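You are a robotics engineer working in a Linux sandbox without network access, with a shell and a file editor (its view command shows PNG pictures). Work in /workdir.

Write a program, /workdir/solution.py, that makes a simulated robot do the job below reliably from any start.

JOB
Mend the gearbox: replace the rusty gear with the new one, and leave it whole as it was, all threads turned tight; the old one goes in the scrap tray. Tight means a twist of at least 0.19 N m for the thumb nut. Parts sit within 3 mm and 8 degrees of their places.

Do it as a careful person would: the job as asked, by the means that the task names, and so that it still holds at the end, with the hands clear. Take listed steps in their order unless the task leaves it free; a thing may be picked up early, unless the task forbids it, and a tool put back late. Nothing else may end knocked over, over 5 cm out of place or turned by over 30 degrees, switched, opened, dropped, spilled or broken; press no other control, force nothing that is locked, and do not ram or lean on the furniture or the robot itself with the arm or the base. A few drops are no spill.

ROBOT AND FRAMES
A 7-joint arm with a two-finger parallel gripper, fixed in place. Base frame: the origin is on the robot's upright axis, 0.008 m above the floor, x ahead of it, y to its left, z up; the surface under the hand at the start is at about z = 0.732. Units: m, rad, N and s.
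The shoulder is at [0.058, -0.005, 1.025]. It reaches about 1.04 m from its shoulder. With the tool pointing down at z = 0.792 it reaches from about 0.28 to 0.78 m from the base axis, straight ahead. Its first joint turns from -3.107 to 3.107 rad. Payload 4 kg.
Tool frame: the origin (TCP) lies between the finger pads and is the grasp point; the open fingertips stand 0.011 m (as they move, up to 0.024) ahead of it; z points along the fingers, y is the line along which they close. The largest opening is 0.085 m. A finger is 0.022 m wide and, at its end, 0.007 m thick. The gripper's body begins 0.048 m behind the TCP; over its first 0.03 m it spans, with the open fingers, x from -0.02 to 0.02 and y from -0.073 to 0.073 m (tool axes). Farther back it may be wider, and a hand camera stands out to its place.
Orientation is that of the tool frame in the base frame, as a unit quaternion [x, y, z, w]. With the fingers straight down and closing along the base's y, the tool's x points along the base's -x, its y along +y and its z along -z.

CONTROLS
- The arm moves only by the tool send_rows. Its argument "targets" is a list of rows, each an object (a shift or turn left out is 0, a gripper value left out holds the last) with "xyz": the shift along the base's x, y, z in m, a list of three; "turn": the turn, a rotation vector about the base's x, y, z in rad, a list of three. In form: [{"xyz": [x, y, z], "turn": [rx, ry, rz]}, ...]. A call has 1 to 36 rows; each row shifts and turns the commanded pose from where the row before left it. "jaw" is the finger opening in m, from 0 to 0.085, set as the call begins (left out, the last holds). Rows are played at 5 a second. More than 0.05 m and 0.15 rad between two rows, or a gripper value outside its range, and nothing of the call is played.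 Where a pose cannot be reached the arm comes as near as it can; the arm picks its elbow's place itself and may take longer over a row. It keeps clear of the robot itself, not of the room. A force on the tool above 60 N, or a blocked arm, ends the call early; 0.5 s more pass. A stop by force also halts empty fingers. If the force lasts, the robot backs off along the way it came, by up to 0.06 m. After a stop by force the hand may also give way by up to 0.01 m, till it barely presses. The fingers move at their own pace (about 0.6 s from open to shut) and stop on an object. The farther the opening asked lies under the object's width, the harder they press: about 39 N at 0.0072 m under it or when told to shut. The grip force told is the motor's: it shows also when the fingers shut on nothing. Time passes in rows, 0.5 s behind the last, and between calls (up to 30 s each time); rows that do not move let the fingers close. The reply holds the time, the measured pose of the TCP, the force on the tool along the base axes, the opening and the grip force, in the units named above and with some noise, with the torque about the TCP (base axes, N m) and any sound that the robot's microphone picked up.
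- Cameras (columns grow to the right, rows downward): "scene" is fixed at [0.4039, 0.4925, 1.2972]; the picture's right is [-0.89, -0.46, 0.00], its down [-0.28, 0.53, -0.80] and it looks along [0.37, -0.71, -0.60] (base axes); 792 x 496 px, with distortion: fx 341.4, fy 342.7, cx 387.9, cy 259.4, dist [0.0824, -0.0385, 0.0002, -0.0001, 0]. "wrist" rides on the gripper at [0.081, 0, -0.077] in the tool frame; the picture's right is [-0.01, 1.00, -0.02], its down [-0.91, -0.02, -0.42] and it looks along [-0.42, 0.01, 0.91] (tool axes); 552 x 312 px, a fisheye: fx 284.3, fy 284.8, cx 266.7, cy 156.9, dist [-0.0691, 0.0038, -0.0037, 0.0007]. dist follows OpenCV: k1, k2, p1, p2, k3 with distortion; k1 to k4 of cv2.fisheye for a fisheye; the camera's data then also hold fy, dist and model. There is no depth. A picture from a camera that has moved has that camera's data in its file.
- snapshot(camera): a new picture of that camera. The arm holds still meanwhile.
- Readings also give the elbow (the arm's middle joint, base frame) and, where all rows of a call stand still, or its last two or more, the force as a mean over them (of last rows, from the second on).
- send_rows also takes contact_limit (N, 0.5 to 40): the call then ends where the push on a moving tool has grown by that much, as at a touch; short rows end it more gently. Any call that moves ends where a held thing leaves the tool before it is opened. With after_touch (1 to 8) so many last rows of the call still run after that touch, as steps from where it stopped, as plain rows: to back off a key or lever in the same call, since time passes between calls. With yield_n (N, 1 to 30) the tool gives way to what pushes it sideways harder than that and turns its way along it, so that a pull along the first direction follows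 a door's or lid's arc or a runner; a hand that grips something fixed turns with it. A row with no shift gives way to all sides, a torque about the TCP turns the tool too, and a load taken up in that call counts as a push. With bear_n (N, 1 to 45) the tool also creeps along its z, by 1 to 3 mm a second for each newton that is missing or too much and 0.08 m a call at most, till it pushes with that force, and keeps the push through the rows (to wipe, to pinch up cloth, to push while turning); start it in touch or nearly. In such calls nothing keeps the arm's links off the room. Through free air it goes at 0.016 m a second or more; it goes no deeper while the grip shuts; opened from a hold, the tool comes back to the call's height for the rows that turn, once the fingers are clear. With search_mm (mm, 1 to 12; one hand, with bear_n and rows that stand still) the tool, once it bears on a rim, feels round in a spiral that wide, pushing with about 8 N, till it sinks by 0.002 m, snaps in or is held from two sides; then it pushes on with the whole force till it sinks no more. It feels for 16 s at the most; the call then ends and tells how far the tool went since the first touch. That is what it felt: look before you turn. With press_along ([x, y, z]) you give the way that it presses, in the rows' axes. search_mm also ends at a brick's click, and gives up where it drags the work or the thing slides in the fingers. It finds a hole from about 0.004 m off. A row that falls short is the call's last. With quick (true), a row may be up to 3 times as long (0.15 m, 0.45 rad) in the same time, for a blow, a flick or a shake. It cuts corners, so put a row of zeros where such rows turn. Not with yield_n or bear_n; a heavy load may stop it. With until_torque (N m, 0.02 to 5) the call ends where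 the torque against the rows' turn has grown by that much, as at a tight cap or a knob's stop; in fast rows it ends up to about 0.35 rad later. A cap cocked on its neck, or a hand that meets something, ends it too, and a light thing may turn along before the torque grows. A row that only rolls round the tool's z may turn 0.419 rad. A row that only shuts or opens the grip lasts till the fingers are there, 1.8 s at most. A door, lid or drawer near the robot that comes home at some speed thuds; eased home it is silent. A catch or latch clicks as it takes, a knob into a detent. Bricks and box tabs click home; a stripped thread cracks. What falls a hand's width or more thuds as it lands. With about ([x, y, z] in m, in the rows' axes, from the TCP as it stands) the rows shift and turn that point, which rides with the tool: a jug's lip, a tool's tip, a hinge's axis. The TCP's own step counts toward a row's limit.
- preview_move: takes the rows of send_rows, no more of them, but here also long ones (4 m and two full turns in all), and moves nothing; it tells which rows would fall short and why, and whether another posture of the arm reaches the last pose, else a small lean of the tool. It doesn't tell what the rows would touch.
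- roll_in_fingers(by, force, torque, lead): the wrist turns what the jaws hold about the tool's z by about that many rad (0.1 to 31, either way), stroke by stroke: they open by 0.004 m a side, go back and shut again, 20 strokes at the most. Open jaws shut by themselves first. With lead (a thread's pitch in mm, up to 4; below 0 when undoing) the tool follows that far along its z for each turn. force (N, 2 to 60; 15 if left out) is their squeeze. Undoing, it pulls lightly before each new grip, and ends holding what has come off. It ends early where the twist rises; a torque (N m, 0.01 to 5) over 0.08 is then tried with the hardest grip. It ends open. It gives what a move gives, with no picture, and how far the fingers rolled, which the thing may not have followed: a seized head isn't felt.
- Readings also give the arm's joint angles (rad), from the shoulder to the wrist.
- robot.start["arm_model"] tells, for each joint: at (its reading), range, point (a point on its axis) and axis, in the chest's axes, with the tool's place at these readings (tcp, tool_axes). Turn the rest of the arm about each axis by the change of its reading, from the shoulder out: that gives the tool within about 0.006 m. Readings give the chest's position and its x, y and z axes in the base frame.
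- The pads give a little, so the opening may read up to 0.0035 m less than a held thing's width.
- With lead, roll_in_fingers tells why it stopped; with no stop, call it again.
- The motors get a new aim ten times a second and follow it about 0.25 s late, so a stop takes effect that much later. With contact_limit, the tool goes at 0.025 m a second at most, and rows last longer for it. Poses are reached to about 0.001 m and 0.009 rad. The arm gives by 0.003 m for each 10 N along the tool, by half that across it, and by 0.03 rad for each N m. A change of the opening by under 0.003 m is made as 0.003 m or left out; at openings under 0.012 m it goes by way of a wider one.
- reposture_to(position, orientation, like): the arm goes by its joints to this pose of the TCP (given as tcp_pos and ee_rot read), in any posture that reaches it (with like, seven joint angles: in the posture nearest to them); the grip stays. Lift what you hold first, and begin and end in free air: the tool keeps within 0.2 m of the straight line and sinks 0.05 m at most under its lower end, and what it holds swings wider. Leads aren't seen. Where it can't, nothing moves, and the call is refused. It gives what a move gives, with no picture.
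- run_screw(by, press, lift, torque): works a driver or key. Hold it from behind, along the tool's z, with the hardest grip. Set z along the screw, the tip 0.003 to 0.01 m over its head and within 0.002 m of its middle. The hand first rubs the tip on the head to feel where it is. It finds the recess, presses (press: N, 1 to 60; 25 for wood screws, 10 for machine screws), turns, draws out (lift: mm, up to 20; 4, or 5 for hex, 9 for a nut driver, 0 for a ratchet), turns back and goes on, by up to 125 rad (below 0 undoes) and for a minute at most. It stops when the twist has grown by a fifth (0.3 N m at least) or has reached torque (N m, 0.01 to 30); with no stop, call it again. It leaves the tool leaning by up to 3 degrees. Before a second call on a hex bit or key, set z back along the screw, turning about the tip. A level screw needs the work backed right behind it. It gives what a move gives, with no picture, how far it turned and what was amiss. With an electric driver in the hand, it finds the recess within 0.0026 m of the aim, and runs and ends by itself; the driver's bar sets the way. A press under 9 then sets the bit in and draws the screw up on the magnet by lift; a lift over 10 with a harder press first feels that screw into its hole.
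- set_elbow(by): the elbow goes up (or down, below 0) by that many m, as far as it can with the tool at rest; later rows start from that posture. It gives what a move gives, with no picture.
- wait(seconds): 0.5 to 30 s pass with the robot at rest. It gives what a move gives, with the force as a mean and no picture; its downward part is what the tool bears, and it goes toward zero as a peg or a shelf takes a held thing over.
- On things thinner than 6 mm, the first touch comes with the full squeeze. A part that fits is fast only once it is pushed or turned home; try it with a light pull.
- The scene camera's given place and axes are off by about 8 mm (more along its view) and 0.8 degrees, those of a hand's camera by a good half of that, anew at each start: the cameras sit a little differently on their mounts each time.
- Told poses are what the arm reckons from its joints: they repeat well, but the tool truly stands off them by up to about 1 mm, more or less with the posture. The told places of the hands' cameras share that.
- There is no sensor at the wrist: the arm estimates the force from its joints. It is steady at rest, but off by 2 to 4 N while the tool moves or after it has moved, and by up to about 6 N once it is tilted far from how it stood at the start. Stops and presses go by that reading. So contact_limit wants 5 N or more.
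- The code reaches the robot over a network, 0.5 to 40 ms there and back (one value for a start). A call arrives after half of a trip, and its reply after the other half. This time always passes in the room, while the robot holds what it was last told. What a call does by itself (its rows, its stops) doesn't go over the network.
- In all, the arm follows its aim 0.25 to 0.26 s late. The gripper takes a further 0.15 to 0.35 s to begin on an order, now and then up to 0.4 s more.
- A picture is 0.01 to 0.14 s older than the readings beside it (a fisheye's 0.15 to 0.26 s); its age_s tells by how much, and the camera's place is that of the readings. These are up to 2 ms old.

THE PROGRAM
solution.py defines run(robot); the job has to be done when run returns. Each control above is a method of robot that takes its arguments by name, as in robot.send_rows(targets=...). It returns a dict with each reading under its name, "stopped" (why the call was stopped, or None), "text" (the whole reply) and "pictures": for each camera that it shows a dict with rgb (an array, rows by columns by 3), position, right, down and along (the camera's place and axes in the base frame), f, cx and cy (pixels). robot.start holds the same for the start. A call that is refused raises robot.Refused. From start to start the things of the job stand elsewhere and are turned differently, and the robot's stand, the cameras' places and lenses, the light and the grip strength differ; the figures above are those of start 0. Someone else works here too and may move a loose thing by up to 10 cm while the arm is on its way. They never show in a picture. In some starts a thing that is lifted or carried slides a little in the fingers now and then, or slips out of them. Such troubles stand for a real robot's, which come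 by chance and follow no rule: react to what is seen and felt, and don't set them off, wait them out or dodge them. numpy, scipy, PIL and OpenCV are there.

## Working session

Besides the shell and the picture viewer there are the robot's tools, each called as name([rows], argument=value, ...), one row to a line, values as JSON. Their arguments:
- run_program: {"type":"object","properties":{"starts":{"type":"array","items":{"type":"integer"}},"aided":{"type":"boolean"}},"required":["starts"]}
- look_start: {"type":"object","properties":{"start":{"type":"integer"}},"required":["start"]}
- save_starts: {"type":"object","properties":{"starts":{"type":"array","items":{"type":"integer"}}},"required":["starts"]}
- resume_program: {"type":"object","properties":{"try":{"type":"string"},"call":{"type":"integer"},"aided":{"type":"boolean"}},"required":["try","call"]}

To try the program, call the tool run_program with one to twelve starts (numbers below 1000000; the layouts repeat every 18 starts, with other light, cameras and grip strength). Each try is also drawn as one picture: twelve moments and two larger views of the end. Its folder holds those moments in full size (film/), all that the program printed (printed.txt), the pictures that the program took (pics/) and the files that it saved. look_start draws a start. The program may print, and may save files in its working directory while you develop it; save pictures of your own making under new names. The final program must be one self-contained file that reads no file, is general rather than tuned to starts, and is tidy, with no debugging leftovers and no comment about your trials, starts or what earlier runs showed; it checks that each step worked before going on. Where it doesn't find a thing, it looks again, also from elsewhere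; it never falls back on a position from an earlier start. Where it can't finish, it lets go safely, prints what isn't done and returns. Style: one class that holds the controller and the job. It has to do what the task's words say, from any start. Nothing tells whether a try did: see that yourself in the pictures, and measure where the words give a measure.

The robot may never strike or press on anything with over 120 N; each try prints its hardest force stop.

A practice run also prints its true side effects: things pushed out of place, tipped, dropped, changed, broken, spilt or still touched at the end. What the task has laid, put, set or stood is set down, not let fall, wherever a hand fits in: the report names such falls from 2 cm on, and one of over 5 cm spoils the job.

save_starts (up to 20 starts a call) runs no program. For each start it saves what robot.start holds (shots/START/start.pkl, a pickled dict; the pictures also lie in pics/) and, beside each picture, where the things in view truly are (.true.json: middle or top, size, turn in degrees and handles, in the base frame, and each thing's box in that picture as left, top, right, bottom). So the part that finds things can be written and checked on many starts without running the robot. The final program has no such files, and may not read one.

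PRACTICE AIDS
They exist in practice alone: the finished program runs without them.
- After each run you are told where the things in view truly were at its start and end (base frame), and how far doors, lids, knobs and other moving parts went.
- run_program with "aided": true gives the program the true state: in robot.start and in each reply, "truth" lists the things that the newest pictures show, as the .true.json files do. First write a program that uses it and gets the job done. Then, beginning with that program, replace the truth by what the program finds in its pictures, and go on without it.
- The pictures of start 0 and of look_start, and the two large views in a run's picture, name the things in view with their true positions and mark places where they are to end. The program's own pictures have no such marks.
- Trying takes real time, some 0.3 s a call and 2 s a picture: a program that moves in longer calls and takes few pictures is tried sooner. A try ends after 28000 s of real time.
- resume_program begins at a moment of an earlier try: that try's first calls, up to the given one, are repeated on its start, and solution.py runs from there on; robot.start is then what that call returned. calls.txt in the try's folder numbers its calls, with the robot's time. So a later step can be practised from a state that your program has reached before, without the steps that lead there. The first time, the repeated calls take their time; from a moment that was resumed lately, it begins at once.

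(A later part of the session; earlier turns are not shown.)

```bash
cd /workdir && sed -n 1,420p src/job.py
```

```text
# ---------------------------------------------------------------------------------------------------- the arm

SHOULDER = np.array([0.06, 0.0, 1.025])
WRIST = 0.31            # from the TCP back to the wrist joint
FULL_STRETCH = 0.731    # from the shoulder to the wrist joint, at most
EASY_STRETCH = 0.712
LEAN_BACK = 1.05        # how far the hand may lean with its camera going up
LEAN_OVER = 0.42        # and with its camera going down
HAND_TO_TOOL = np.diag([-1.0, 1.0, -1.0])


def stretch(hand):
    return np.linalg.norm(hand[..., :3, 3] + WRIST * hand[..., :3, 2] - SHOULDER, axis=-1)


def bearing(point):
    return math.atan2(point[1] - SHOULDER[1], point[0] - SHOULDER[0])


def roll_of(hand):
    """About where the arm's last joint stands for a pose of the hand."""
    return wrap(yaw_of(hand) - math.pi - bearing(hand[:3, 3]))


def hand_at(point, roll=0.0, lean=0.0):
    return frame(point, bearing(point) + math.pi + roll, lean)


def leaned_out(hand, pivot, limit=EASY_STRETCH):
    """The pose, with the fingers pointing away from the robot as far as the arm's length asks for."""
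    axis = np.array([math.sin(bearing(pivot)), -math.cos(bearing(pivot)), 0])
    for lean in np.arange(0, 0.8, 0.02):
        pose = turned(hand, pivot, lean * axis)
        if stretch(pose) <= limit:
            break
    return pose


def drawn_in(hand, limit=FULL_STRETCH):
    """The pose, shifted towards the robot as far as the arm's length asks for."""
    wrist = hand[:3, 3] + WRIST * hand[:3, 2] - SHOULDER
    spare = math.sqrt(max(limit ** 2 - wrist[2] ** 2, 0)) / math.hypot(*wrist[:2])
    return frame([*(wrist[:2] * min(spare - 1, 0)), 0]) @ hand


def way(start, goal, step=0.04, ease=True):
    """Poses from start to goal, one for each row, that keep the last joint off its ends."""
    yaw = roll_of(goal) + bearing(goal[:3, 3]) - roll_of(start) - bearing(start[:3, 3])
    leans = [Rotation.from_matrix((frame(yaw=-yaw_of(p)) @ p)[:3, :3]) for p in (start, goal)]
    lean, shift = (leans[1] * leans[0].inv()).as_rotvec(), goal[:3, 3] - start[:3, 3]
    rows = max(np.linalg.norm(shift) / step, (abs(yaw) + np.linalg.norm(lean)) / 0.14)
    if rows < 1e-4:
        return []
    paces = np.ones(math.ceil(rows))
    if ease:
        paces = np.r_[0.3, 0.7, np.ones(max(0, math.ceil(rows - 2))), 0.7, 0.3]
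    poses = []
    for share in np.cumsum(paces) / paces.sum():
        pose = frame(start[:3, 3] + share * shift, yaw_of(start) + share * yaw)
        pose[:3, :3] = pose[:3, :3] @ (Rotation.from_rotvec(share * lean) * leans[0]).as_matrix()
        poses.append(pose)
    return poses


def spin(start, angle):
    """Poses that only roll the hand, anticlockwise from above."""
    rows = math.ceil(abs(angle) / 0.39)
    return [start @ frame(yaw=angle * (k + 1) / rows) for k in range(rows)]


def underside(grip):
    """Points on the fingers, the gripper's body and the camera, in the hand's frame, as it closes for a pinch."""
    shut, wide, tip = grip.width / 2 / MM + 2, grip.opening / 2 / MM, -fingertip(grip.width) / MM
    rows = [(np.linspace(-11, 11, 5), shut, tip), (np.linspace(-11, 11, 5), wide + 3, tip + 1),
            (np.linspace(-12, 12, 5), wide + 8, tip + 1), ((-12, 0, 12), wide + 12, tip + 20),
            ((-19, 0, 19), wide + 32, tip + 45), ((-38, 38), 60, 65), ((-100, -70, 40), 20, 58), ((-50, 50), 30, 130)]
    return np.array([(x, side * y, z) for xs, y, z in rows for x in xs for side in (-1, 1)]) * MM


def slant_of(axis):
    """How far the hand has to lean back to bring upright a part whose axis is given in the hand's frame."""
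    return wrap(np.arctan2(-axis[..., 0], axis[..., 2]) - 1) + 1


def plan_grip(part, pose, ground, yaw):
    """The best pinch and pose of the hand on a loose part: clear of the ground, in reach, upright and at the yaw."""
    angles = np.array(list(itertools.product(np.radians(range(-180, 180, 6)), np.arange(-7, 13) * 0.06,
                                             np.arange(-2, 3) * 0.15)))
    turns = np.tile(np.eye(4), (len(angles), 1, 1))
    turns[:, :3, :3] = Rotation.from_euler('ZYX', angles + [yaw, 0, 0]).as_matrix()
    twist, lean, sideways = angles.T
    roll, slant = wrap(yaw + twist - math.pi - bearing(pose[:3, 3])), slant_of(pose[:3, 2] @ turns[:, :3, :3])
    awkward = 0.05 * abs(twist) + np.maximum(lean, -1.5 * lean) + 2 * abs(sideways) + 20 * np.maximum(abs(roll) - 2.8, 0)
    to_right = 0.5 * abs(slant) + 2.5 * abs(slant - slant.clip(-LEAN_OVER, LEAN_BACK))
    options = []
    for grip in part.pinches:
        along = abs(turns[:, :3, 1] @ pose[:3, :3] @ (UP if grip.across is None else grip.across)).clip(0, 1)
        askew = np.arcsin(along) if grip.across is None else np.arccos(along)
        price = (awkward + 3 * askew + (0.2 if grip.across is UP else to_right) + (grip is not part.pinches[0]))
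        for aside, back in itertools.product((0, -3, 3, -6, 6), (0, 1, 2, 3.5, 5, 7)) if askew.min() < 0.6 else ():
            hands = frame(placed(pose, grip.at)) @ turns[askew < 0.6] @ frame((aside * MM, 0, grip.back + back * MM))
            points = placed_each(hands, underside(grip))
            sunk = ground(points) + 0.5 * MM - points[..., 2]
            if grip.across is None:
                local = placed(np.linalg.inv(pose), points)
                sunk = np.maximum(sunk, part.summit(local) - local[..., 2])
            bite = (fingertip(grip.width) - grip.back) / MM - back
            cost = (price[askew < 0.6] + 0.01 * abs(aside) + 0.03 * back + 0.1 * max(2 - bite, 0) ** 2
                    + 0.5 * sunk.max(1).clip(0) / MM + 0.3 * (stretch(hands) - EASY_STRETCH).clip(0) / MM)
            options.append((cost.min(), grip, hands[cost.argmin()]))
    return min(options, key=lambda option: option[0], default=(0, None, None))[1:]


# ---------------------------------------------------------------------------------------------------- the job

NUTS = ('first nut', 'second nut')
THINGS = {NUTS[0]: NUT, NUTS[1]: NUT, 'cover': COVER, 'rod': ROD, 'old gear': RUSTY_GEAR, 'new gear': GEAR,
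          'bush': BUSH, 'washer': WASHER, 'tray': TRAY}
# Where the parts sit in the case, and how far above that they are clear of their pins.
SEATS = {name: frame(np.array(at) * MM) for name, at in {
    NUTS[0]: (*STUDS[0], 45.8), NUTS[1]: (*STUDS[1], 45.8), 'cover': (0, 0, 42.5), 'rod': (-14, 0, 27),
    'old gear': (-20, 0, 19), 'new gear': (-20, 0, 19), 'bush': (-20, 0, 19), 'washer': (-20, 0, 16)}.items()}
ENTRY = {NUTS[0]: 0.019, NUTS[1]: 0.019, 'cover': 0.023, 'rod': 0.017, 'new gear': 0.026, 'bush': 0.025,
         'washer': 0.028}
ROUND = (*NUTS, 'bush', 'washer')
NOMINAL_TABLE = 0.735
CLEARANCE = 0.072       # above the table, over everything on the case
PITCH = 1 * MM
THREAD = 6.5 * MM       # how far a nut runs on its thread
STROKE = 4.6            # rad that one grip turns a nut
TIGHTEN = 0.35          # N m


class GearboxMender:
    def __init__(self, robot):
        self.robot = robot
        self.reading = robot.start
        self.aim = self.hand
        self.mount = np.eye(4)
        self.case = None
        self.table = NOMINAL_TABLE
        self.at = {}                # where each loose thing was last seen
        self.astray = set()         # loose parts that may lie any way up
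        self.fitted = set(SEATS) - {'new gear'}
        self.held, self.in_hand, self.grip = None, None, NUT.pinches[0]
        self.grid, self.bare = None, None

    # ------------------------------------------------------------------------------------------ moving

    @property
    def hand(self):
        pose = frame(self.reading['tcp_pos'])
        pose[:3, :3] = Rotation.from_quat(self.reading['ee_rot']).as_matrix() @ HAND_TO_TOOL
        return pose

    @property
    def width(self):
        return self.reading['grip_width']

    def note(self, reading):
        """Keeps a reply, and notices when the held part is gone."""
        self.reading = reading
        if self.held and (self.width < 0.006 or 'left the tool' in (reading['stopped'] or '')):
            name, self.held = self.held, None
            self.at[name] = frame([*(self.hand @ self.in_hand)[:2, 3], self.table], yaw_of(self.hand @ self.in_hand))
            self.astray.add(name)
            self.aim = self.hand
            raise InterruptedError(f'the {name} slipped out of the fingers')

    def play(self, poses, **options):
        """Sends the hand through the poses. Returns why it stopped early, or None."""
        for first in range(0, len(poses), 36):
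            rows = []
            for pose in poses[first:first + 36]:
                turn = Rotation.from_matrix(pose[:3, :3] @ self.aim[:3, :3].T).as_rotvec()
                rows.append({'xyz': (pose[:3, 3] - self.aim[:3, 3]).round(7).tolist(), 'turn': turn.round(7).tolist()})
                self.aim = pose
            self.note(self.robot.send_rows(targets=rows, **options))
            stopped = self.reading['stopped']
            if stopped and "row's line" in stopped:
                self.aim = raised(self.aim, self.hand[2, 3] - self.aim[2, 3])
            elif stopped and 'hold nothing' not in stopped or 'bear_n' in options:
                self.aim = self.hand
            if stopped:
                return stopped
        return None

    def move(self, *goals, step=0.04, **options):
        """Through free air, by way of the goals."""
        poses = [self.aim]
        for goal in goals:
            poses += way(poses[-1], goal, step)
        self.play(poses[1:] + poses[-1:], **options)
        drift = offset(self.aim, self.hand)
        far_off = np.linalg.norm(drift[:3]) > 1.5 * MM or np.linalg.norm(drift[3:]) > 0.02
        self.aim = self.aim @ nudge(drift * (1 if far_off else 0.2))

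    def hangs(self, hand):
        """How far the held part reaches below the TCP with the hand at a pose."""
        return hand[2, 3] - placed(hand @ self.in_hand, THINGS[self.held].hull)[:, 2].min()

    def travel(self, goal, **options):
        """Up, over everything on the table, and down to the goal."""
        safe = self.table + CLEARANCE + (max(self.hangs(self.aim), self.hangs(goal)) if self.held else 0.03)
        over = [drawn_in(raised(p, safe - p[2, 3])) for p in (self.aim, goal) if p[2, 3] < safe - MM]
        self.move(*over, goal, step=0.03 if self.held else 0.045, **options)

    def lower(self, goal, beyond=0.0):
        """Straight down to the goal and a little beyond, ending at a touch. Returns the height left to go."""
        slow = raised(goal, min(0.008, max(0.0, self.aim[2, 3] - goal[2, 3])))
        self.play(way(self.aim, slow, 0.004, False) + way(slow, raised(goal, -beyond), 0.0015, False) or [goal],
                  contact_limit=6)
        return self.hand[2, 3] - goal[2, 3]

    def straighten_elbow(self):
        if abs(self.reading['joint angles'][2]) > 0.5:
            self.note(self.robot.set_elbow(by=0.2))
            self.aim = self.hand

    def unfold(self):
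        """Into the posture from which the hand can roll freely both ways."""
        pose = hand_at(SHOULDER + [0.5, 0, 0.035])
        quaternion = Rotation.from_matrix(pose[:3, :3] @ HAND_TO_TOOL).as_quat()
        self.note(self.robot.reposture_to(position=pose[:3, 3].tolist(), orientation=quaternion.tolist(),
                                          like=[0, 0.7, 0, 1.6, 0, 0.8, 0]))
        self.aim = self.hand

    # ------------------------------------------------------------------------------------------ seeing

    def look(self):
        return make_view(self.robot.snapshot(camera='wrist')['pictures']['wrist'], self.hand, self.width)

    def look_at(self, point, height, roll=0.0):
        pose = raised(hand_at(point, roll), height)
        if stretch(pose) > EASY_STRETCH:
            pose = leaned_out(raised(hand_at(point), height), point)
        self.travel(drawn_in(pose), **({} if self.held else {'jaw': 0.085}))
        return self.look()

    def bodies(self, but=None):
        """The things that can hide others, with their poses."""
        poses = {**self.at, **{name: self.case @ SEATS[name] for name in self.fitted}}
        if self.held:
            poses[self.held] = self.hand @ self.in_hand
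        return [(THINGS[name], pose) for name, pose in poses.items() if name != but] + \
            ([] if but == 'case' else [(OPEN_CASE, self.case)])

    def case_in(self, view):
        """The case's pose as this picture has it, which shares the arm's small errors at this posture."""
        shut = 'cover' in self.fitted
        others = [body for body in self.bodies('case') if not (shut and body[0] is COVER)]
        found = fit(SHUT_CASE if shut else OPEN_CASE, [view], self.mount, self.case, spread(1.5, 0.7, 0.03, 0.4), others)
        return found.pose if found.quality > 0.5 else self.case

    def survey(self, bearings, distance):
        views, leans = [], [0.05, 0.65]
        for angle in bearings:
            for lean in leans:
                point = SHOULDER + [distance * math.cos(angle), distance * math.sin(angle), 0.035]
                self.move(hand_at(point, lean=lean), step=0.045, jaw=0.085)
                views.append(self.look())
            leans.reverse()
        return views

    def find_case(self, views):
        """Finds the case, and on it the camera's mount and the table's height."""
        for guess in sweep(SHUT_CASE, views, self.mount, np.array([0.55, 0.1, NOMINAL_TABLE]), 0.5, 0.004, count=2):
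            over = drawn_in(raised(guess, 0.19), EASY_STRETCH)[:3, 3]
            close = []
            for roll in (-0.7, -2.2, 0.8, 2.3):
                self.move(hand_at(over, roll), step=0.045)
                close.append(self.look())
            found = calibrate(close, guess)
            if found.quality < 0.6:
                continue
            flat = placed(found.pose, np.array([46 * MM, -6 * MM, SHUT_CASE.face + fingertip(0)]))
            above = frame(flat, yaw_of(found.pose) + self.side(found.pose))
            self.move(drawn_in(raised(above, 0.06)), raised(above, 0.025), jaw=0.008)
            error = self.feel_down(above, 0.02)
            self.move(raised(above, error + 0.03))
            if abs(error) > 0.018:
                continue
            mount = np.linalg.inv(close[0].eye) @ raised(close[0].eye @ found.mount, error)
            found = fit(SHUT_CASE, close, mount, raised(found.pose, error), spread(5, 0.01, 0.01, 2),
                        mount_spread=MOUNT_SPREAD)
            self.case, self.mount, self.table = found.pose, found.mount, found.pose[2, 3]
            return True
        return False

    def feel_down(self, goal, beyond):
        """Slowly down till the hand touches something. Returns how far above the goal that was."""
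        self.play(way(self.aim, raised(goal, -beyond), 0.002, False), contact_limit=6)
        return self.hand[2, 3] - goal[2, 3]

    def find_everything(self):
        self.unfold()
        views = []
        for bearings, distance in (((-0.3, 0.2, 0.7), 0.5), ((1.0, 0.45, -0.05, -0.6), 0.42)):
            views += self.survey(bearings, distance)
            if self.case is None and not self.find_case(views):
                continue
            self.grid, self.bare = bare_table(views, self.mount, self.case[:3, 3], 0.45, 0.005)
            for name, foot, cell in (('tray', 0, 0.004), ('new gear', 0.006, 0.0025)):
                centre = self.case[:3, 3] + foot * UP
                for guess in [] if name in self.at else sweep(THINGS[name], views, self.mount, centre, 0.5, cell, count=3):
                    if stretch(hand_at(guess[:3, 3], lean=0.6)) < FULL_STRETCH and apart(guess, self.case) > 0.08:
                        self.at[name] = guess
                        if self.sight(name, self.look_at(guess[:3, 3], 0.15), 0.65):
                            break
                        del self.at[name]
            if 'tray' in self.at and 'new gear' in self.at:
                return
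            self.travel(hand_at(SHOULDER + [0.45, 0, 0.035]))
        raise RuntimeError('the gearbox, the new gear or the scrap tray is not to be seen')

    def ground(self, name):
        return relief(self.bodies(name), np.array([*self.at[name][:2, 3], self.table]))

    def sight(self, name, view, enough=0.75):
        """Looks for a loose thing in a picture, first where it was last seen. Notes its pose if it is there."""
        part, last, others = THINGS[name], self.at[name], self.bodies(name)

        def near(guesses):
            fits = (resting(part, [view], self.mount, guess, others, 4 if part is GEAR else 0.7) for guess in guesses)
            return best_of(f for f in fits if has_room(part, f.pose, others, self.table - 2 * MM))

        best = near([last])
        if best.quality < 0.8:
            cell = 0.002 if part in (TRAY, COVER) else 0.001
            best = best_of([best, near(sweep(part, [view], self.mount, last[:3, 3], 0.13, cell, count=4))])
        if best.quality > enough:
            self.at[name] = best.pose
        return best.quality > enough

    def hunt(self, name, view):
        """Looks from all sides for a part that may lie any way up, and on anything. Returns the best fit."""
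        part, last, others = THINGS[name], self.at[name], self.bodies(name)
        over = drawn_in(frame([*last[:2, 3], self.table + 0.16]), EASY_STRETCH)[:3, 3]
        views = [view]
        for roll in (-2.0, 2.0):
            self.travel(hand_at(over, roll))
            views.append(self.look())
        guesses = [last, self.case @ SEATS[name], *tumbled(part, views, self.mount, last, self.ground(name))]
        fits = (fit(part, views, self.mount, guess, spread(3, 3, 6, 6), others, least=0.3) for guess in guesses)
        best = best_of(f for f in fits if has_room(part, f.pose, others, self.table))
        if part in (ROD, BUSH, WASHER) and best.pose[2, 2] < 0:
            best.pose = best.pose @ nudge([0, 0, part.hull[:, 2].max(), math.pi, 0, 0])
        if best.quality and tilt_of(best.pose) < 0.1:
            best.pose = resting(part, views, self.mount, best.pose, others, 1).pose
        return Record(pose=best.pose, quality=best.quality, views=views)

    def locate(self, name, roll=0.0):
        """Looks for a loose thing from above, and further round if it has gone. Returns pictures of it."""
        last, best = self.at[name], Record(quality=0)
        for x, y in ((0, 0), (-0.14, 0), (-0.02, 0.17), (-0.02, -0.17), (-0.15, -0.25), (-0.15, 0.25)):
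            self.at[name] = frame((x, y, 0)) @ last
            view = self.look_at(self.at[name][:3, 3], 0.15, 0.0 if x or y or name in self.astray else roll)
            if name not in self.astray and self.sight(name, view, 0.65 if name == 'tray' else 0.75):
                return [view]
            if name != 'tray':
                best = best_of([best, self.hunt(name, view)])
            if best.quality > 0.4 and apart(best.pose, best.views[-1].hand) > 0.05:
                self.at[name] = best.pose
                best = self.hunt(name, self.look_at(best.pose[:3, 3], 0.15))
            if best.quality > 0.65:
                break
        self.at[name] = best.pose if best.quality > 0.5 else last
        if best.quality <= 0.5:
            raise RuntimeError(f'the {name} is not to be seen')
        self.astray.discard(name)
        return best.views

    def see_held(self, view):
        """Measures how the held part lies between the fingers."""
        part, expected, others = THINGS[self.held], view.hand @ self.in_hand, self.bodies(self.held)
        best = fit(part, [view], self.mount, expected, spread(1.5, 0.3, 0.3, 3), others)
        middle = placed(expected, self.grip.at)
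        slides = [frame(view.hand[:3, :3] @ [x, 0, z]) @ turned(expected, middle, lean * view.hand[:3, 1])
                  for x in np.arange(-8, 9, 1.0) * MM for z in np.arange(-8, 4, 1.5) * MM
                  for lean in np.radians(np.arange(-40, 41, 4))]
        likeliest = slides[agreement(part, [view], self.mount, np.array(slides), 1.2).argmax()]
        slid = fit(part, [view], self.mount, likeliest, spread(2, 2, 3, 3), others)
        if slid.quality > best.quality + 0.12:
            best = slid
        if best.quality > 0.4:
            self.in_hand = np.linalg.inv(view.hand) @ best.pose
        return best.quality > 0.4

    # ------------------------------------------------------------------------------------------ handling

    @staticmethod
    def side(pose):
        """Which way round the hand goes on a part that has to be gripped across its y."""
        return 0.0 if abs(roll_of(frame(pose[:3, 3], yaw_of(pose)))) < 2.7 else math.pi

    def grip_on(self, name):
        """A pinch and the hand's pose for it: as the part's seat needs them if that can be done, else as it can."""
        part, pose = THINGS[name], self.case @ SEATS[name] if name in self.fitted else self.at[name]
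        yaw = yaw_of(hand_at(pose[:3, 3])) if name in ROUND else yaw_of(pose) + self.side(self.case)
        if name in self.fitted:
            return part.pinches[0], frame(placed(pose, part.pinches[0].tcp), yaw - (STROKE / 2 if name in NUTS else 0))
        return plan_grip(part, pose, self.ground(name), yaw)

    def reach_for(self, name, views):
        """Brings the open fingers round a part. Returns its pose, or None if that failed."""
        part, (grip, hand) = THINGS[name], self.grip_on(name)
        if grip is None:
            return None
        self.grip = grip
        self.travel(drawn_in(raised(hand, 0.028)), jaw=grip.opening)
        self.straighten_elbow()
        view, others = self.look(), self.bodies(name)
        if name in self.fitted:
            pose = self.case @ SEATS[name]
            found = fit(part, [view], self.mount, self.case_in(view) @ SEATS[name],
                        spread(0.3, 3 if part is NUT else 0.1, 0.05, 0.3), others)
        else:
            pose = self.at[name]
```

```bash
cd /workdir && sed -n 420,900p src/job.py
```

```text
            pose = self.at[name]
            found = resting(part, views + [view], self.mount, pose, others, 3 if part is GEAR else 0.7)
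            found = fit(part, [view], self.mount, found.pose, spread(1.5, 0.1, 0.1, 3), others)
        if found.quality < 0.45:
            return None
        hand = found.pose @ np.linalg.inv(pose) @ hand
        self.move(drawn_in(raised(hand, 0.02)))
        if self.lower(hand, 3 * MM if part in (GEAR, WASHER) else 0.0) > 3.5 * MM:
            self.move(drawn_in(raised(hand, 0.028)))
            return None
        return found.pose

    def take(self, name, pose):
        """Notes that the shut fingers hold a part that lay at the pose; they have centred and aligned it."""
        in_hand = np.linalg.inv(self.hand) @ pose
        middle = placed(in_hand, self.grip.at)
        axis = in_hand[:3, :3] @ (UP if self.grip.across is None else self.grip.across)
        aligned = axis * ([1, 0, 1] if self.grip.across is None else [0, 1, 0])
        turn = np.cross(axis, aligned / np.linalg.norm(aligned))
        self.held, self.in_hand = name, frame((0, -middle[1], 0)) @ turned(in_hand, middle, turn)
        self.fitted.discard(name)
        self.at.pop(name, None)

    def pick(self, name):
        """Grips a part and lifts it clear. Returns whether it is held."""
        views, seat = [], self.case @ SEATS[name]
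        if name not in self.fitted:
            views = self.locate(name, 0.0 if name in (*ROUND, *self.astray) else roll_of(self.grip_on(name)[1]))
            if name in NUTS and apart(self.at[name], seat) < 2.5 * MM:
                self.fitted.add(name)
        pose = self.reach_for(name, views)
        if pose is not None:
            self.play([self.aim], jaw=0.0)
            if abs(self.width - self.grip.width) > 3.5 * MM:
                self.let_go()
            elif name in NUTS and name in self.fitted:
                self.unscrew(name)
            else:
                self.take(name, pose)
                clear = drawn_in(raised(self.aim, 0.028))
                if name == 'old gear' and apart(pose, seat) < 3 * MM:
                    self.shed_bush(raised(self.aim, seat[2, 3] - pose[2, 3] + 0.011))
                self.move(clear, step=0.004)
        if not self.held and name not in self.fitted:
            self.astray.add(name)
        return self.held == name

    def bush_clings(self):
        """Whether the bush's brass shows in the held gear's bore, on the side where a sunken bush is hidden."""
        view, ring = self.look(), disc(0, 0, 1, 0, 0).rim
        far_side = ring[ring @ self.in_hand[0, :2] > 0.5 * MM]

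        def colours(points):
            top = np.c_[points, np.full(len(points), RUSTY_GEAR.points[:, 2].max())]
            return sample(view.lab, project(view, self.mount, placed(view.hand @ self.in_hand, top))[None])[0]

        self.see_held(view)
        bore = colours(np.vstack([radius * far_side for radius in np.arange(2.5, 8, 0.5)]))
        hub = np.median(colours(4 * ring + [15 * MM, 0]), axis=0)
        return ((bore[:, 0] > hub[0] - 8) & (bore[:, 2] > hub[2] + 6)).mean() > 0.08

    def shed_bush(self, hand):
        """Holds the gear a little up its shaft till the washer that clings to it has sunk back with the bush."""
        self.move(hand, step=0.004)
        for _ in range(40):
            if not self.bush_clings():
                return
            self.note(self.robot.wait(seconds=4))
        raise RuntimeError('the bush sticks in the rusty gear')

    def let_go(self):
        self.held = None
        self.play([self.aim], jaw=max(self.grip.opening, min(self.width + 0.005, 0.085)))
        self.move(drawn_in(raised(self.aim, 0.03)), step=0.015)

    def free_spot(self, room, inward):
        """The bare place nearest the case that has so much room, in reach with the wrist so far inward of it."""
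        free = self.bare.astype(np.uint8)
        cell = self.grid[0, 1, 0] - self.grid[0, 0, 0]
        for body, pose in self.bodies(self.held):
            cells = (placed(pose, body.points) - self.grid[0, 0])[:, :2] / cell
            cv2.fillConvexPoly(free, cv2.convexHull(cells.round().astype(np.int32)), 0)
        lack = np.maximum(room - cv2.distanceTransform(free, cv2.DIST_L2, 5) * cell, 0)
        out = np.linalg.norm((self.grid - SHOULDER)[..., :2], axis=-1)
        nearest = 0.33 + 0.7 * max(inward, 0)
        farthest = np.clip(np.linalg.norm((self.case[:3, 3] - SHOULDER)[:2]), nearest + 0.08, 0.64 + min(inward, 0))
        cost = np.linalg.norm(self.grid - self.case[:3, 3], axis=-1) + 20 * lack + 5 * abs(out - out.clip(nearest, farthest))
        return self.grid[np.unravel_index(cost.argmin(), cost.shape)]

    def righting_lean(self):
        """The lean of the hand that brings the held part as nearly upright as may be."""
        return float(np.clip(slant_of(self.in_hand[:3, 2]), -LEAN_OVER, LEAN_BACK)) if self.grip.across is not UP else 0.0

    def hand_for(self, spot, roll):
        """The hand's pose that sets the held part on a spot; one held by its faces is leant so that it lies down."""
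        hand = hand_at(spot, roll, self.righting_lean()) @ nudge([0, 0, 0, 0.45 * round(self.in_hand[1, 2]), 0, 0])
        fingers = hand[2, 3] - placed(hand, underside(self.grip))[:, 2].min()
        return frame([*(spot - (hand @ self.in_hand)[:3, 3])[:2], max(self.hangs(hand), fingers)]) @ hand

    def park(self):
        """Sets the held part down on the table, turned so that it can be gripped again."""
        name, part = self.held, THINGS[self.held]
        for _ in range(5):
            lean, roll = self.righting_lean(), roll_of(self.hand)
            if lean > 0.5:
                spot = self.free_spot(max(part.room, 0.09), WRIST * math.sin(lean) * math.cos(0.7))
                roll = math.copysign(0.7, bearing(spot) - bearing(self.case[:3, 3]))
            else:
                regrip = 0.0 if name in ROUND else wrap(roll + yaw_of(self.in_hand) + self.side(self.case))
                roll = np.clip(roll + np.clip(regrip, -2.4, 2.4) - regrip, -2.8, 2.8)
                spot = self.free_spot(part.room, WRIST * math.sin(lean) * math.cos(roll))
            self.travel(raised(self.hand_for(spot, roll), 0.022))
            self.see_held(self.look())
            goal = self.hand_for(spot, roll)
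            self.move(raised(goal, 0.014))
            if self.lower(goal, 0.006) < 0.008 and self.reading['stopped']:
                self.at[name] = self.hand @ self.in_hand
                if tilt_of(self.at[name]) > 0.35:
                    self.astray.add(name)
                else:
                    self.at[name] = frame(spot, yaw_of(self.at[name]))
                self.let_go()
                return
            self.bare &= np.linalg.norm(self.grid - spot, axis=-1) > 0.03
        raise RuntimeError(f'there is no free place for the {name}')

    def scrap(self):
        """Sets the held gear down in the tray."""
        roll = roll_of(self.hand)

        def in_tray():
            spot = self.at['tray'][:3, 3] + 4 * MM * UP
            inward = np.array([-math.cos(bearing(spot)), -math.sin(bearing(spot)), 0])
            hand = self.hand_for(spot, roll)
            shift = np.clip(stretch(hand) - EASY_STRETCH, 0, 0.01) * inward
            return leaned_out(frame(shift) @ hand, spot + shift + 0.027 * inward)

        for _ in range(4):
            self.travel(drawn_in(raised(in_tray(), 0.055)))
            view, last = self.look(), self.at['tray']
            self.see_held(view)
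            if not self.sight('tray', view, 0.65):
                self.locate('tray')
            if apart(last, self.at['tray']) < 0.01:
                self.move(raised(in_tray(), 0.035))
                if self.lower(in_tray(), 0.005) < 0.01:
                    self.at['old gear'] = self.hand @ self.in_hand
                    self.let_go()
                    return
        raise RuntimeError('the old gear could not be set into the tray')

    def held_square(self):
        """Whether the held part lies in the fingers as the case needs it."""
        yaw = -yaw_of(self.in_hand) if self.held in ROUND else self.side(self.case)
        off = offset(np.linalg.inv(frame(THINGS[self.held].pinches[0].tcp, yaw)), self.in_hand)
        return np.linalg.norm(off[:3]) < 3 * MM and np.linalg.norm(off[3:5]) < 0.045 and abs(off[5]) < 0.15

    def over_seat(self, case):
        """The upright hand's pose that brings the held part to its seat."""
        seat, in_hand = case @ SEATS[self.held], frame(self.in_hand[:3, 3], yaw_of(self.in_hand))
        yaw = yaw_of(hand_at(seat[:3, 3]) @ in_hand) if self.held in ROUND else yaw_of(seat)
        return frame(seat[:3, 3], yaw) @ np.linalg.inv(in_hand)

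    def insert(self):
        """Lowers the held part over its pins. Returns whether it went home; it is still held."""
        name, entry = self.held, ENTRY[self.held]
        short = THREAD if name in NUTS else 0.0
        high = max(entry, CLEARANCE - SEATS[name][2, 3] - 0.004)
        self.travel(drawn_in(raised(self.over_seat(self.case), high)))
        self.straighten_elbow()
        for attempt in range(5):
            view = self.look()
            if not self.see_held(view) or not self.held_square():
                return False
            goal = self.over_seat(self.case_in(view))
            self.move(raised(goal, entry), step=0.008)
            if attempt == 0 and high > entry + 0.005:
                continue
            goal = raised(goal, short)
            gap = self.lower(goal, 0.002)
            if gap > 2 * MM and not (name == 'new gear' and gap < 0.012):
                self.play([self.aim] * 3, bear_n=8, search_mm=3)
                gap = self.lower(raised(self.aim, goal[2, 3] - self.aim[2, 3]), 0.002)
            if name == 'new gear' and 2 * MM < gap < 0.012:
                bore = (self.hand @ self.in_hand)[:3, 3]
                self.play([turned(self.aim, bore, 0.1 * math.sin(k * math.pi / 8) * UP) for k in range(20)], bear_n=4)
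                gap = self.lower(raised(self.aim, goal[2, 3] - self.aim[2, 3]), 0.002)
            if gap < 2 * MM:
                return True
            self.move(raised(self.aim, goal[2, 3] - short + entry - self.aim[2, 3]), step=0.005)
        return False

    def lose(self, name):
        """Notes that a part is not on its seat, but somewhere about."""
        self.fitted.discard(name)
        self.astray.add(name)
        self.at[name] = self.case @ SEATS[name]

    def is_seated(self, name, view):
        seat = self.case_in(view) @ SEATS[name]
        found = fit(THINGS[name], [view], self.mount, seat, spread(0.7, 2, 1, 4), self.bodies(name))
        off = offset(seat, found.pose)
        return found.quality > 0.45 and np.linalg.norm(off[:3]) < 2.5 * MM and abs(off[5]) < math.radians(6)

    # ------------------------------------------------------------------------------------------ nuts

    def unscrew(self, name):
        """Turns the gripped nut off, stroke by stroke, with a light pull after each. Ends holding it."""
        start = self.aim
        for _ in range(16):
            turning = spin(start, STROKE)
            self.play([start] + turning + [raised(turning[-1], 4 * MM)] * 3, jaw=0.0)
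            if abs(self.width - self.grip.width) > 2.5 * MM:
                self.let_go()
                self.lose(name)
                return
            if self.hand[2, 3] - start[2, 3] > 2.6 * MM:
                self.take(name, self.hand @ frame(-self.grip.tcp))
                self.move(drawn_in(raised(self.aim, 0.012)), step=0.004)
                return
            start = raised(start, PITCH * STROKE / (2 * math.pi))
            back = start @ frame(yaw=STROKE)
            self.play([self.aim] + way(self.aim, back, ease=False) + spin(back, -STROKE), jaw=self.grip.opening)
        raise RuntimeError(f'the {name} does not come off')

    def nut_height(self, name, expected):
        """How far a nut on its stud is above its seat, and its pose."""
        view = self.look()
        seat = self.case_in(view) @ SEATS[name]
        found = fit(NUT, [view], self.mount, raised(seat, expected), spread(0.15, 3, 0.05, 1), self.bodies(name))
        return found.pose[2, 3] - seat[2, 3], found.pose

    def screw_down(self, name):
        """Runs the held nut down its stud and tightens it. Returns whether it is tight on the cover."""
        self.held = None
        self.fitted.add(name)
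        self.play([raised(self.aim, -1.5 * MM)] + spin(raised(self.aim, -1.5 * MM), -STROKE / 2))
        height = THREAD
        for _ in range(14):
            start = hand_at(self.aim[:3, 3] + 1.0 * MM * UP, STROKE / 2)
            back = start @ frame(yaw=-STROKE)
            self.play([self.aim] + way(self.aim, back, ease=False) + spin(back, STROKE) + [start], jaw=self.grip.opening)
            height, pose = self.nut_height(name, height)
            start = hand_at(placed(pose, self.grip.tcp), STROKE / 2)
            self.move(start)
            if height < 1.5 * MM:
                break
            pressed = raised(start, -1.5 * MM)
            self.play([self.aim, pressed] + spin(pressed, -STROKE), jaw=0.0)
        else:
            raise RuntimeError(f'the {name} does not run down its thread')
        self.move(hand_at(start[:3, 3]))
        for _ in range(3):
            self.note(self.robot.roll_in_fingers(by=16, lead=PITCH / MM, torque=TIGHTEN))
            self.aim = self.hand
            if self.reading['stopped']:
                break
        stop = self.reading['stopped'] or ''
        slipped_at = re.search(r'about ([\d.]+) N m', stop)
        tight = 'torque asked for' in stop or bool(slipped_at) and float(slipped_at[1]) > 0.25
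        self.let_go()
        return tight and self.nut_height(name, 0)[0] < 1.5 * MM

    # ------------------------------------------------------------------------------------------ the steps

    def persist(self, step):
        """Repeats a step until it says that it is done; a part that slips out is fetched again."""
        for _ in range(10):
            try:
                if step():
                    return
            except InterruptedError as trouble:
                print(trouble)
                self.move(drawn_in(raised(self.aim, 0.03)), step=0.015)
        raise RuntimeError('a step failed too often')

    def take_off(self, name):
        if not self.pick(name):
            return False
        self.park()
        return name not in self.astray and self.sight(name, self.look(), 0.5)

    def discard_old_gear(self):
        if self.pick('old gear'):
            self.scrap()
        if 'old gear' in self.fitted:
            return False
        return abs(offset(self.at['tray'], self.at['old gear'])[:3]).max() < 0.03

    def check_shaft(self):
        """Sees that the washer and the bush have stayed on the shaft; what has not is put on again later."""
        missing, shaft = self.fitted & {'washer', 'bush'}, (self.case @ SEATS['bush'])[:3, 3]
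        for roll in (0.0, -1.5, 1.5):
            if missing:
                self.travel(drawn_in(raised(hand_at(shaft, roll), 0.085)), jaw=0.085)
                view = self.look()
                missing = {name for name in missing if not self.is_seated(name, view)}
        for name in missing:
            self.lose(name)
        return 'washer' in self.fitted or 'bush' not in self.fitted or self.take_off('bush')

    def put_on(self, name):
        if name in self.fitted:
            return True
        if not self.pick(name):
            if name in self.fitted:
                self.lose(name)
            return False
        if not (self.held_square() and self.insert()):
            self.park()
            return False
        if name in NUTS:
            done = self.screw_down(name)
        else:
            self.fitted.add(name)
            self.let_go()
            done = self.is_seated(name, self.look())
        if not done:
            self.lose(name)
        return done

    def steps(self):
        yield 'find the gearbox, the new gear and the tray', lambda: self.find_everything() or True
        for name in (*NUTS, 'cover', 'rod'):
            yield f'take the {name} off', lambda name=name: self.take_off(name)
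        yield 'put the rusty gear in the scrap tray', self.discard_old_gear
        yield 'check the washer and the bush', self.check_shaft
        for name in ('washer', 'bush', 'new gear', 'rod', 'cover', *NUTS):
            yield f'have the {name} on', lambda name=name: self.put_on(name)

    def stand_clear(self):
        try:
            if self.held:
                self.park()
        except (InterruptedError, RuntimeError) as trouble:
            print(trouble)
        self.held = None
        self.play([self.aim], jaw=min(self.width + 0.006, 0.085))
        self.travel(drawn_in(frame([*self.aim[:2, 3], self.table + 0.22], yaw_of(self.aim)), 0.62))

    def mend(self):
        to_do = list(self.steps())
        try:
            while to_do:
                self.persist(to_do[0][1])
                to_do.pop(0)
            print('The gearbox is mended.')
        except (RuntimeError, self.robot.Refused) as trouble:
            print(f'stopped: {trouble}. Not done:', '; '.join(words for words, _ in to_do))
        self.stand_clear()


def run(robot):
    GearboxMender(robot).mend()
```

```bash
cd /workdir && ls runs | tail -12; cat dev/tail.py; cat dev/m5.py; cat dev/lg.sh; cat dev/th.py; cat dev/vt.py; cat dev/show.py; cat dev/data.py
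```

```text
022_start9
023_start10
024_start10
025_start10
026_start13
026_start14
026_start15
026_start16
026_start2
026_start3
026_start5
026_start7


# ======================= development harness =======================
import pickle, time, traceback, functools
LOG = []; RECS = []; G = Record(calls=0, t=0, truth={}, m=None, depth=0)
def dbg(*a):
    LOG.append(f'[{G.calls} {G.t:.0f}] ' + ' '.join(str(x) for x in a))
def r1(a, n=1): return np.round(a, n).tolist()
def six(o): return r1(np.r_[o[:3] * 1e3, np.degrees(o[3:])])
class Proxy:
    def __init__(self, robot): self._r = robot; self.start = robot.start; self.Refused = robot.Refused
    def __getattr__(self, name):
        f = getattr(self._r, name)
        def call(**kw):
            r = f(**kw); G.calls += 1; G.t = r.get('t', G.t)
            if r.get('truth'):
                G.truth = [t for t in r['truth'] if 'centre' in t and 'foot_top_z' in t]
            if name == 'snapshot':
                m = G.m
                RECS.append(dict(tag=G.stack[-1] if G.stack else '', call=G.calls, pic=r['pictures']['wrist'], truth=r.get('truth'), held=m.held, in_hand=m.in_hand, fitted=set(m.fitted), at=dict(m.at), case=m.case, mount=m.mount,
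                                 **{k: m.reading.get(k) for k in ('t', 'tcp_pos', 'ee_rot', 'grip_width', 'joint angles')}))
                dbg('  snap', len(RECS) - 1)
            else:
                o = {k: v for k, v in kw.items() if k not in ('targets', 'position', 'orientation', 'like')}
                extra = [l for l in r['text'].split('\n') if not l.startswith(('t:', 'tcp', 'ee_', 'contact_f', 'wrist_t', 'grip_w', 'grasp', 'joint', 'elbow', 'chest', 'mean f'))]
                dbg('  ', name[:4], len(kw.get('targets', ())), o, 'p', r1(np.array(r['tcp_pos']) * 1e3), 'aimerr', r1((np.array(r['tcp_pos']) - G.m.aim[:3, 3]) * 1e3), 'f', r['contact_force'], 'tz', r['wrist_torque'][2], 'w', r['grip_width'], 'j3,7', r['joint angles'][2], r['joint angles'][6], ' '.join(extra)[:330].replace("the force on the tool changed by as much as was asked; the commanded pose now lies on the row's line, as far along as the tool got", 'TOUCH'))
            return r
        return call
G.stack = []
_fit = fit
NAMES = {id(v): k for k, v in dict(OPEN=OPEN_CASE, SHUT=SHUT_CASE, COVER=COVER, NUT=NUT, ROD=ROD, GEAR=GEAR, TRAY=TRAY, RUSTY=RUSTY_GEAR, WASHER=WASHER, BUSH=BUSH).items()}
def fit(part, views, mount, anchor, *a, **k):
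    f = _fit(part, views, mount, anchor, *a, **k)
    if G.stack[-1:] not in (['find_case'], ['hunt']): dbg('     fit', NAMES.get(id(part)), len(views), 'q', round(f.quality, 2), 'd', six(offset(anchor, f.pose)), 'at', r1(f.pose[:3, 3] * 1e3))
    return f
def TRUE(name):
    key = {'old gear': 'rusty', 'new gear': 'new'}.get(name, name.split()[-1])
    return [(t['centre'], t['tilt']) for t in G.truth if key in t['name'] or key == 'new' and t['name'] == 'gear']
def traced(name):
    f = getattr(GearboxMender, name)
    @functools.wraps(f)
    def g(self, *a, **k):
        dbg(' ' * len(G.stack) + '>' + name, [x for x in a if isinstance(x, str)], self.held or ''); G.stack.append(name)
        try: out = f(self, *a, **k)
        except Exception as e:
            dbg('!' + name, repr(e)); raise
        finally: G.stack.pop()
        if name == 'see_held': dbg('   in hand', six(offset(frame(-THINGS[self.held].pinches[0].tcp), self.in_hand)))
        if name == 'find_case' and out: dbg('   case', r1(self.case[:3, 3] * 1e3), round(math.degrees(yaw_of(self.case)), 1), 'mount', six(offset(np.eye(4), self.mount)), [(t['centre'], t['foot_top_z'], t['yaw']) for t in G.truth if t['name'] == 'gear case'])
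        if name == 'hunt': dbg('   HUNT', a[0], round(out.quality, 2), r1(placed(out.pose, THINGS[a[0]].hull.mean(0)) * 1e3), 'tilt', round(math.degrees(tilt_of(out.pose))), TRUE(a[0]))
        if name == 'bush_clings': dbg('   ', TRUE('bush'))
        if name == 'grip_on' and out[0] is not None and a[0] not in self.fitted: dbg('   PLAN', a[0], round(out[0].opening * 1e3), 'roll', round(roll_of(out[1]), 2), 'tilt', round(tilt_of(out[1]), 2), 'pinch', r1(placed(np.linalg.inv(out[1]) @ self.at[a[0]], out[0].at) * 1e3))
        if name == 'nut_height': dbg('   height', round(out[0] * 1e3, 2))
        if isinstance(out, (bool, np.bool_)): dbg('   <' + name, out)
        if name in ('park', 'scrap', 'is_seated', 'screw_down'): flush()
        return out
    setattr(GearboxMender, name, g)
for _n in TRACE:
    if hasattr(GearboxMender, _n): traced(_n)
def flush():
    open('log.txt', 'w').write('\n'.join(LOG) + '\n')
def run(robot):
    t0 = time.time()
    G.m = GearboxMender(Proxy(robot))
    try: MAIN(G.m)
    except Exception: print(traceback.format_exc()[-900:]); dbg(traceback.format_exc())
    flush(); pickle.dump(RECS, open('recs.pkl', 'wb')); print('sim', G.t, 'real', round(time.time() - t0), 'calls', G.calls)
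P_DROP, P_SHAFT = 0.45, 0.25
def MAIN(m):
    rng = np.random.default_rng(int(np.asarray(m.robot.start['pictures']['wrist']['rgb']).sum())); seen = set(); travel = m.travel; shed = m.shed_bush
    def drop(key, poses):
        dbg('DROP', key); m.play(poses or [m.aim], jaw=m.width + 0.012); m.play([m.aim], jaw=0.0); m.play([m.aim])
    def trav(goal, **o):
        key = (m.held, G.stack[0] if G.stack else '')
        if m.held and key not in seen:
            seen.add(key)
            if rng.random() < P_DROP:
                safe = m.table + CLEARANCE + m.hangs(m.aim)
                a, b = (drawn_in(raised(p, max(0, safe - p[2, 3]))) for p in (m.aim, goal))
                poses = way(m.aim, a, 0.03) + way(a, b, 0.03); k = int(rng.integers(3, len(poses)))
                m.play(poses[:k]); drop(key, poses[k:k + 3])
        travel(goal, **o)
    def sh(hand):
        if 'shed' not in seen:
            seen.add('shed')
            if rng.random() < P_SHAFT: m.move(hand, step=0.004); drop('shaft', [m.aim, m.aim, raised(m.aim, 0.008), raised(m.aim, 0.008)])
        shed(hand)
    m.travel, m.shed_bush = trav, sh
    m.mend()
#!/bin/bash
# lg.sh run from-call to-call : compact log
awk -v a=$2 -v b=$3 '{c=substr($1,2)+0} c>=a&&c<=b' /workdir/runs/$1/log.txt | grep -v "snap\|>hunt\|>locate\|>grip_on\|see_held\|>sight\|>held_sq" | sed 's/j3,7 [-0-9.]* [-0-9.]*//; s/tz [-0-9.]* //; s/000000000[0-9]*//; s/stopped: //; s/, /,/g; s/^\[\([0-9]*\) [0-9]*\]/\1/; s/  */ /g; s/contact_limit/cl/; s/aimerr/e/; s/ {}//' | awk '/ fit /{f=$0; next} {if(f!=""){print f; f=""} print}' | cut -c1-${4:-135}
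"""re-runs recorded hunts: th.py run:index:name ..."""
import sys; sys.path.insert(0,'/workdir')
from vt import *
import solution as S
def rehunt(R,i,name):
    r=R[i+1]; m=S.GearboxMender(Record(start=r)); m.case,m.mount,m.at,m.fitted=r['case'],r['mount'],dict(r['at']),r['fitted']; m.table=m.case[2,3]
    it=iter([view(R[i+1]),view(R[i+2])]); m.travel=lambda *a,**k:None; m.look=lambda:next(it); S.G.truth=[t for t in R[i+2]['truth'] if 'centre' in t and 'tilt' in t]
    t=time.time(); f=m.hunt(name,view(R[i])); line=S.LOG[-1][9:]; m.at[name]=f.pose; t1=time.time(); m.grip_on(name); print(line,S.LOG[-1][9:],round(t1-t),round(time.time()-t1)); return m,f
if __name__=='__main__':
    ims=[]
    for a in sys.argv[1:]:
        run,i,name=a.split(':'); m,f=rehunt(load(run),int(i),name)
        for v in f.views:
            im=np.pad(draw(v,m.mount,[(S.THINGS[name],f.pose,m.bodies(name))],2),((140,140),(140,140),(0,0))); p=np.clip(project(v,m.mount,f.pose[:3,3])*2,0,[1100,620]).astype(int)+140
            ims.append(im[p[1]-120:p[1]+120,p[0]-140:p[0]+140])
    sheet(ims,3)
import sys,time; sys.path.insert(0,'/workdir/dev'); sys.path.insert(0,'/workdir/src')
from data import *; from vision import *
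def hand_of(r):
    h=frame(r['tcp_pos']); h[:3,:3]=Rotation.from_quat(r['ee_rot']).as_matrix()@np.diag([-1,1,-1]); return h
def view(r): return make_view(r['pic'],hand_of(r),r['grip_width'])
def tpose(t): return frame([*t['centre'][:2],t['foot_top_z'][0]],math.radians(t['yaw']))
def err(a,b): o=offset(a,b); return np.r_[o[:3]*1e3,np.degrees(o[3:])].round(1).tolist()
def draw(v,mount,items,scale=2,mask=False):
    rgb=v.rgb*(0.5+0.5*clear_pixels(v,mount)[...,None])+(1-clear_pixels(v,mount)[...,None])*[0,0.15,0] if mask else v.rgb
    im=cv2.resize((rgb*255).astype(np.uint8),None,fx=scale,fy=scale,interpolation=cv2.INTER_CUBIC)
    for part,pose,*o in items:
        s=visible(part,v,mount,pose,o[0] if o else ())
        if not s.any(): continue
        m=match(part,v,mount,pose,s,2)
        for q,h in zip(project(v,mount,placed(pose,part.points[s])),m.hits): cv2.circle(im,tuple(np.round(((q+.5)*scale-.5)*16).astype(int).tolist()),16,(0,255,255) if h else (255,0,0),-1,cv2.LINE_AA,4)
    return im
def sheet(ims,cols,f='/workdir/pics/a.png'):
    ims=list(ims)+[ims[0]*0]*(-len(ims)%cols); cv2.imwrite(f,np.vstack([np.hstack(ims[i:i+cols]) for i in range(0,len(ims),cols)])[...,::-1])
import sys,pickle,numpy as np
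from PIL import Image, ImageDraw
run,out,scale,cols=sys.argv[1],sys.argv[2],float(sys.argv[3]),int(sys.argv[4]); tags=sys.argv[5:]
recs=pickle.load(open(f'runs/{run}/recs.pkl','rb'))
sel=[]
for t in tags:
    sel+=[(int(t),recs[int(t)])] if t.lstrip('-').isdigit() else [(i,r) for i,r in enumerate(recs) if r['tag']==t]
ims=[]
for i,r in sel:
    im=Image.fromarray(np.asarray(r['pic']['rgb']).astype(np.uint8)); im=im.resize((int(im.width*scale),int(im.height*scale)),Image.LANCZOS)
    ImageDraw.Draw(im).text((4,4),f"{i} {r['tag']}",fill=(0,255,255)); ims.append(im)
w=max(i.width for i in ims);h=max(i.height for i in ims)
W=Image.new('RGB',(w*cols,h*((len(ims)+cols-1)//cols)))
for k,i in enumerate(ims): W.paste(i,((k%cols)*w,(k//cols)*h))
W.save(out)
import pickle, glob, numpy as np
def load(run): return pickle.load(open(f'/workdir/runs/{run}/recs.pkl','rb'))
def coll(s): return load((glob.glob(f'/workdir/runs/011_start{s}')+glob.glob(f'/workdir/runs/012_start{s}'))[0].split('/')[-1])
def truth(recs):
    T={}
    for r in recs:
        for t in r['truth'] or []:
            if 'centre' in t: T[t['name']]=t
    return T
```

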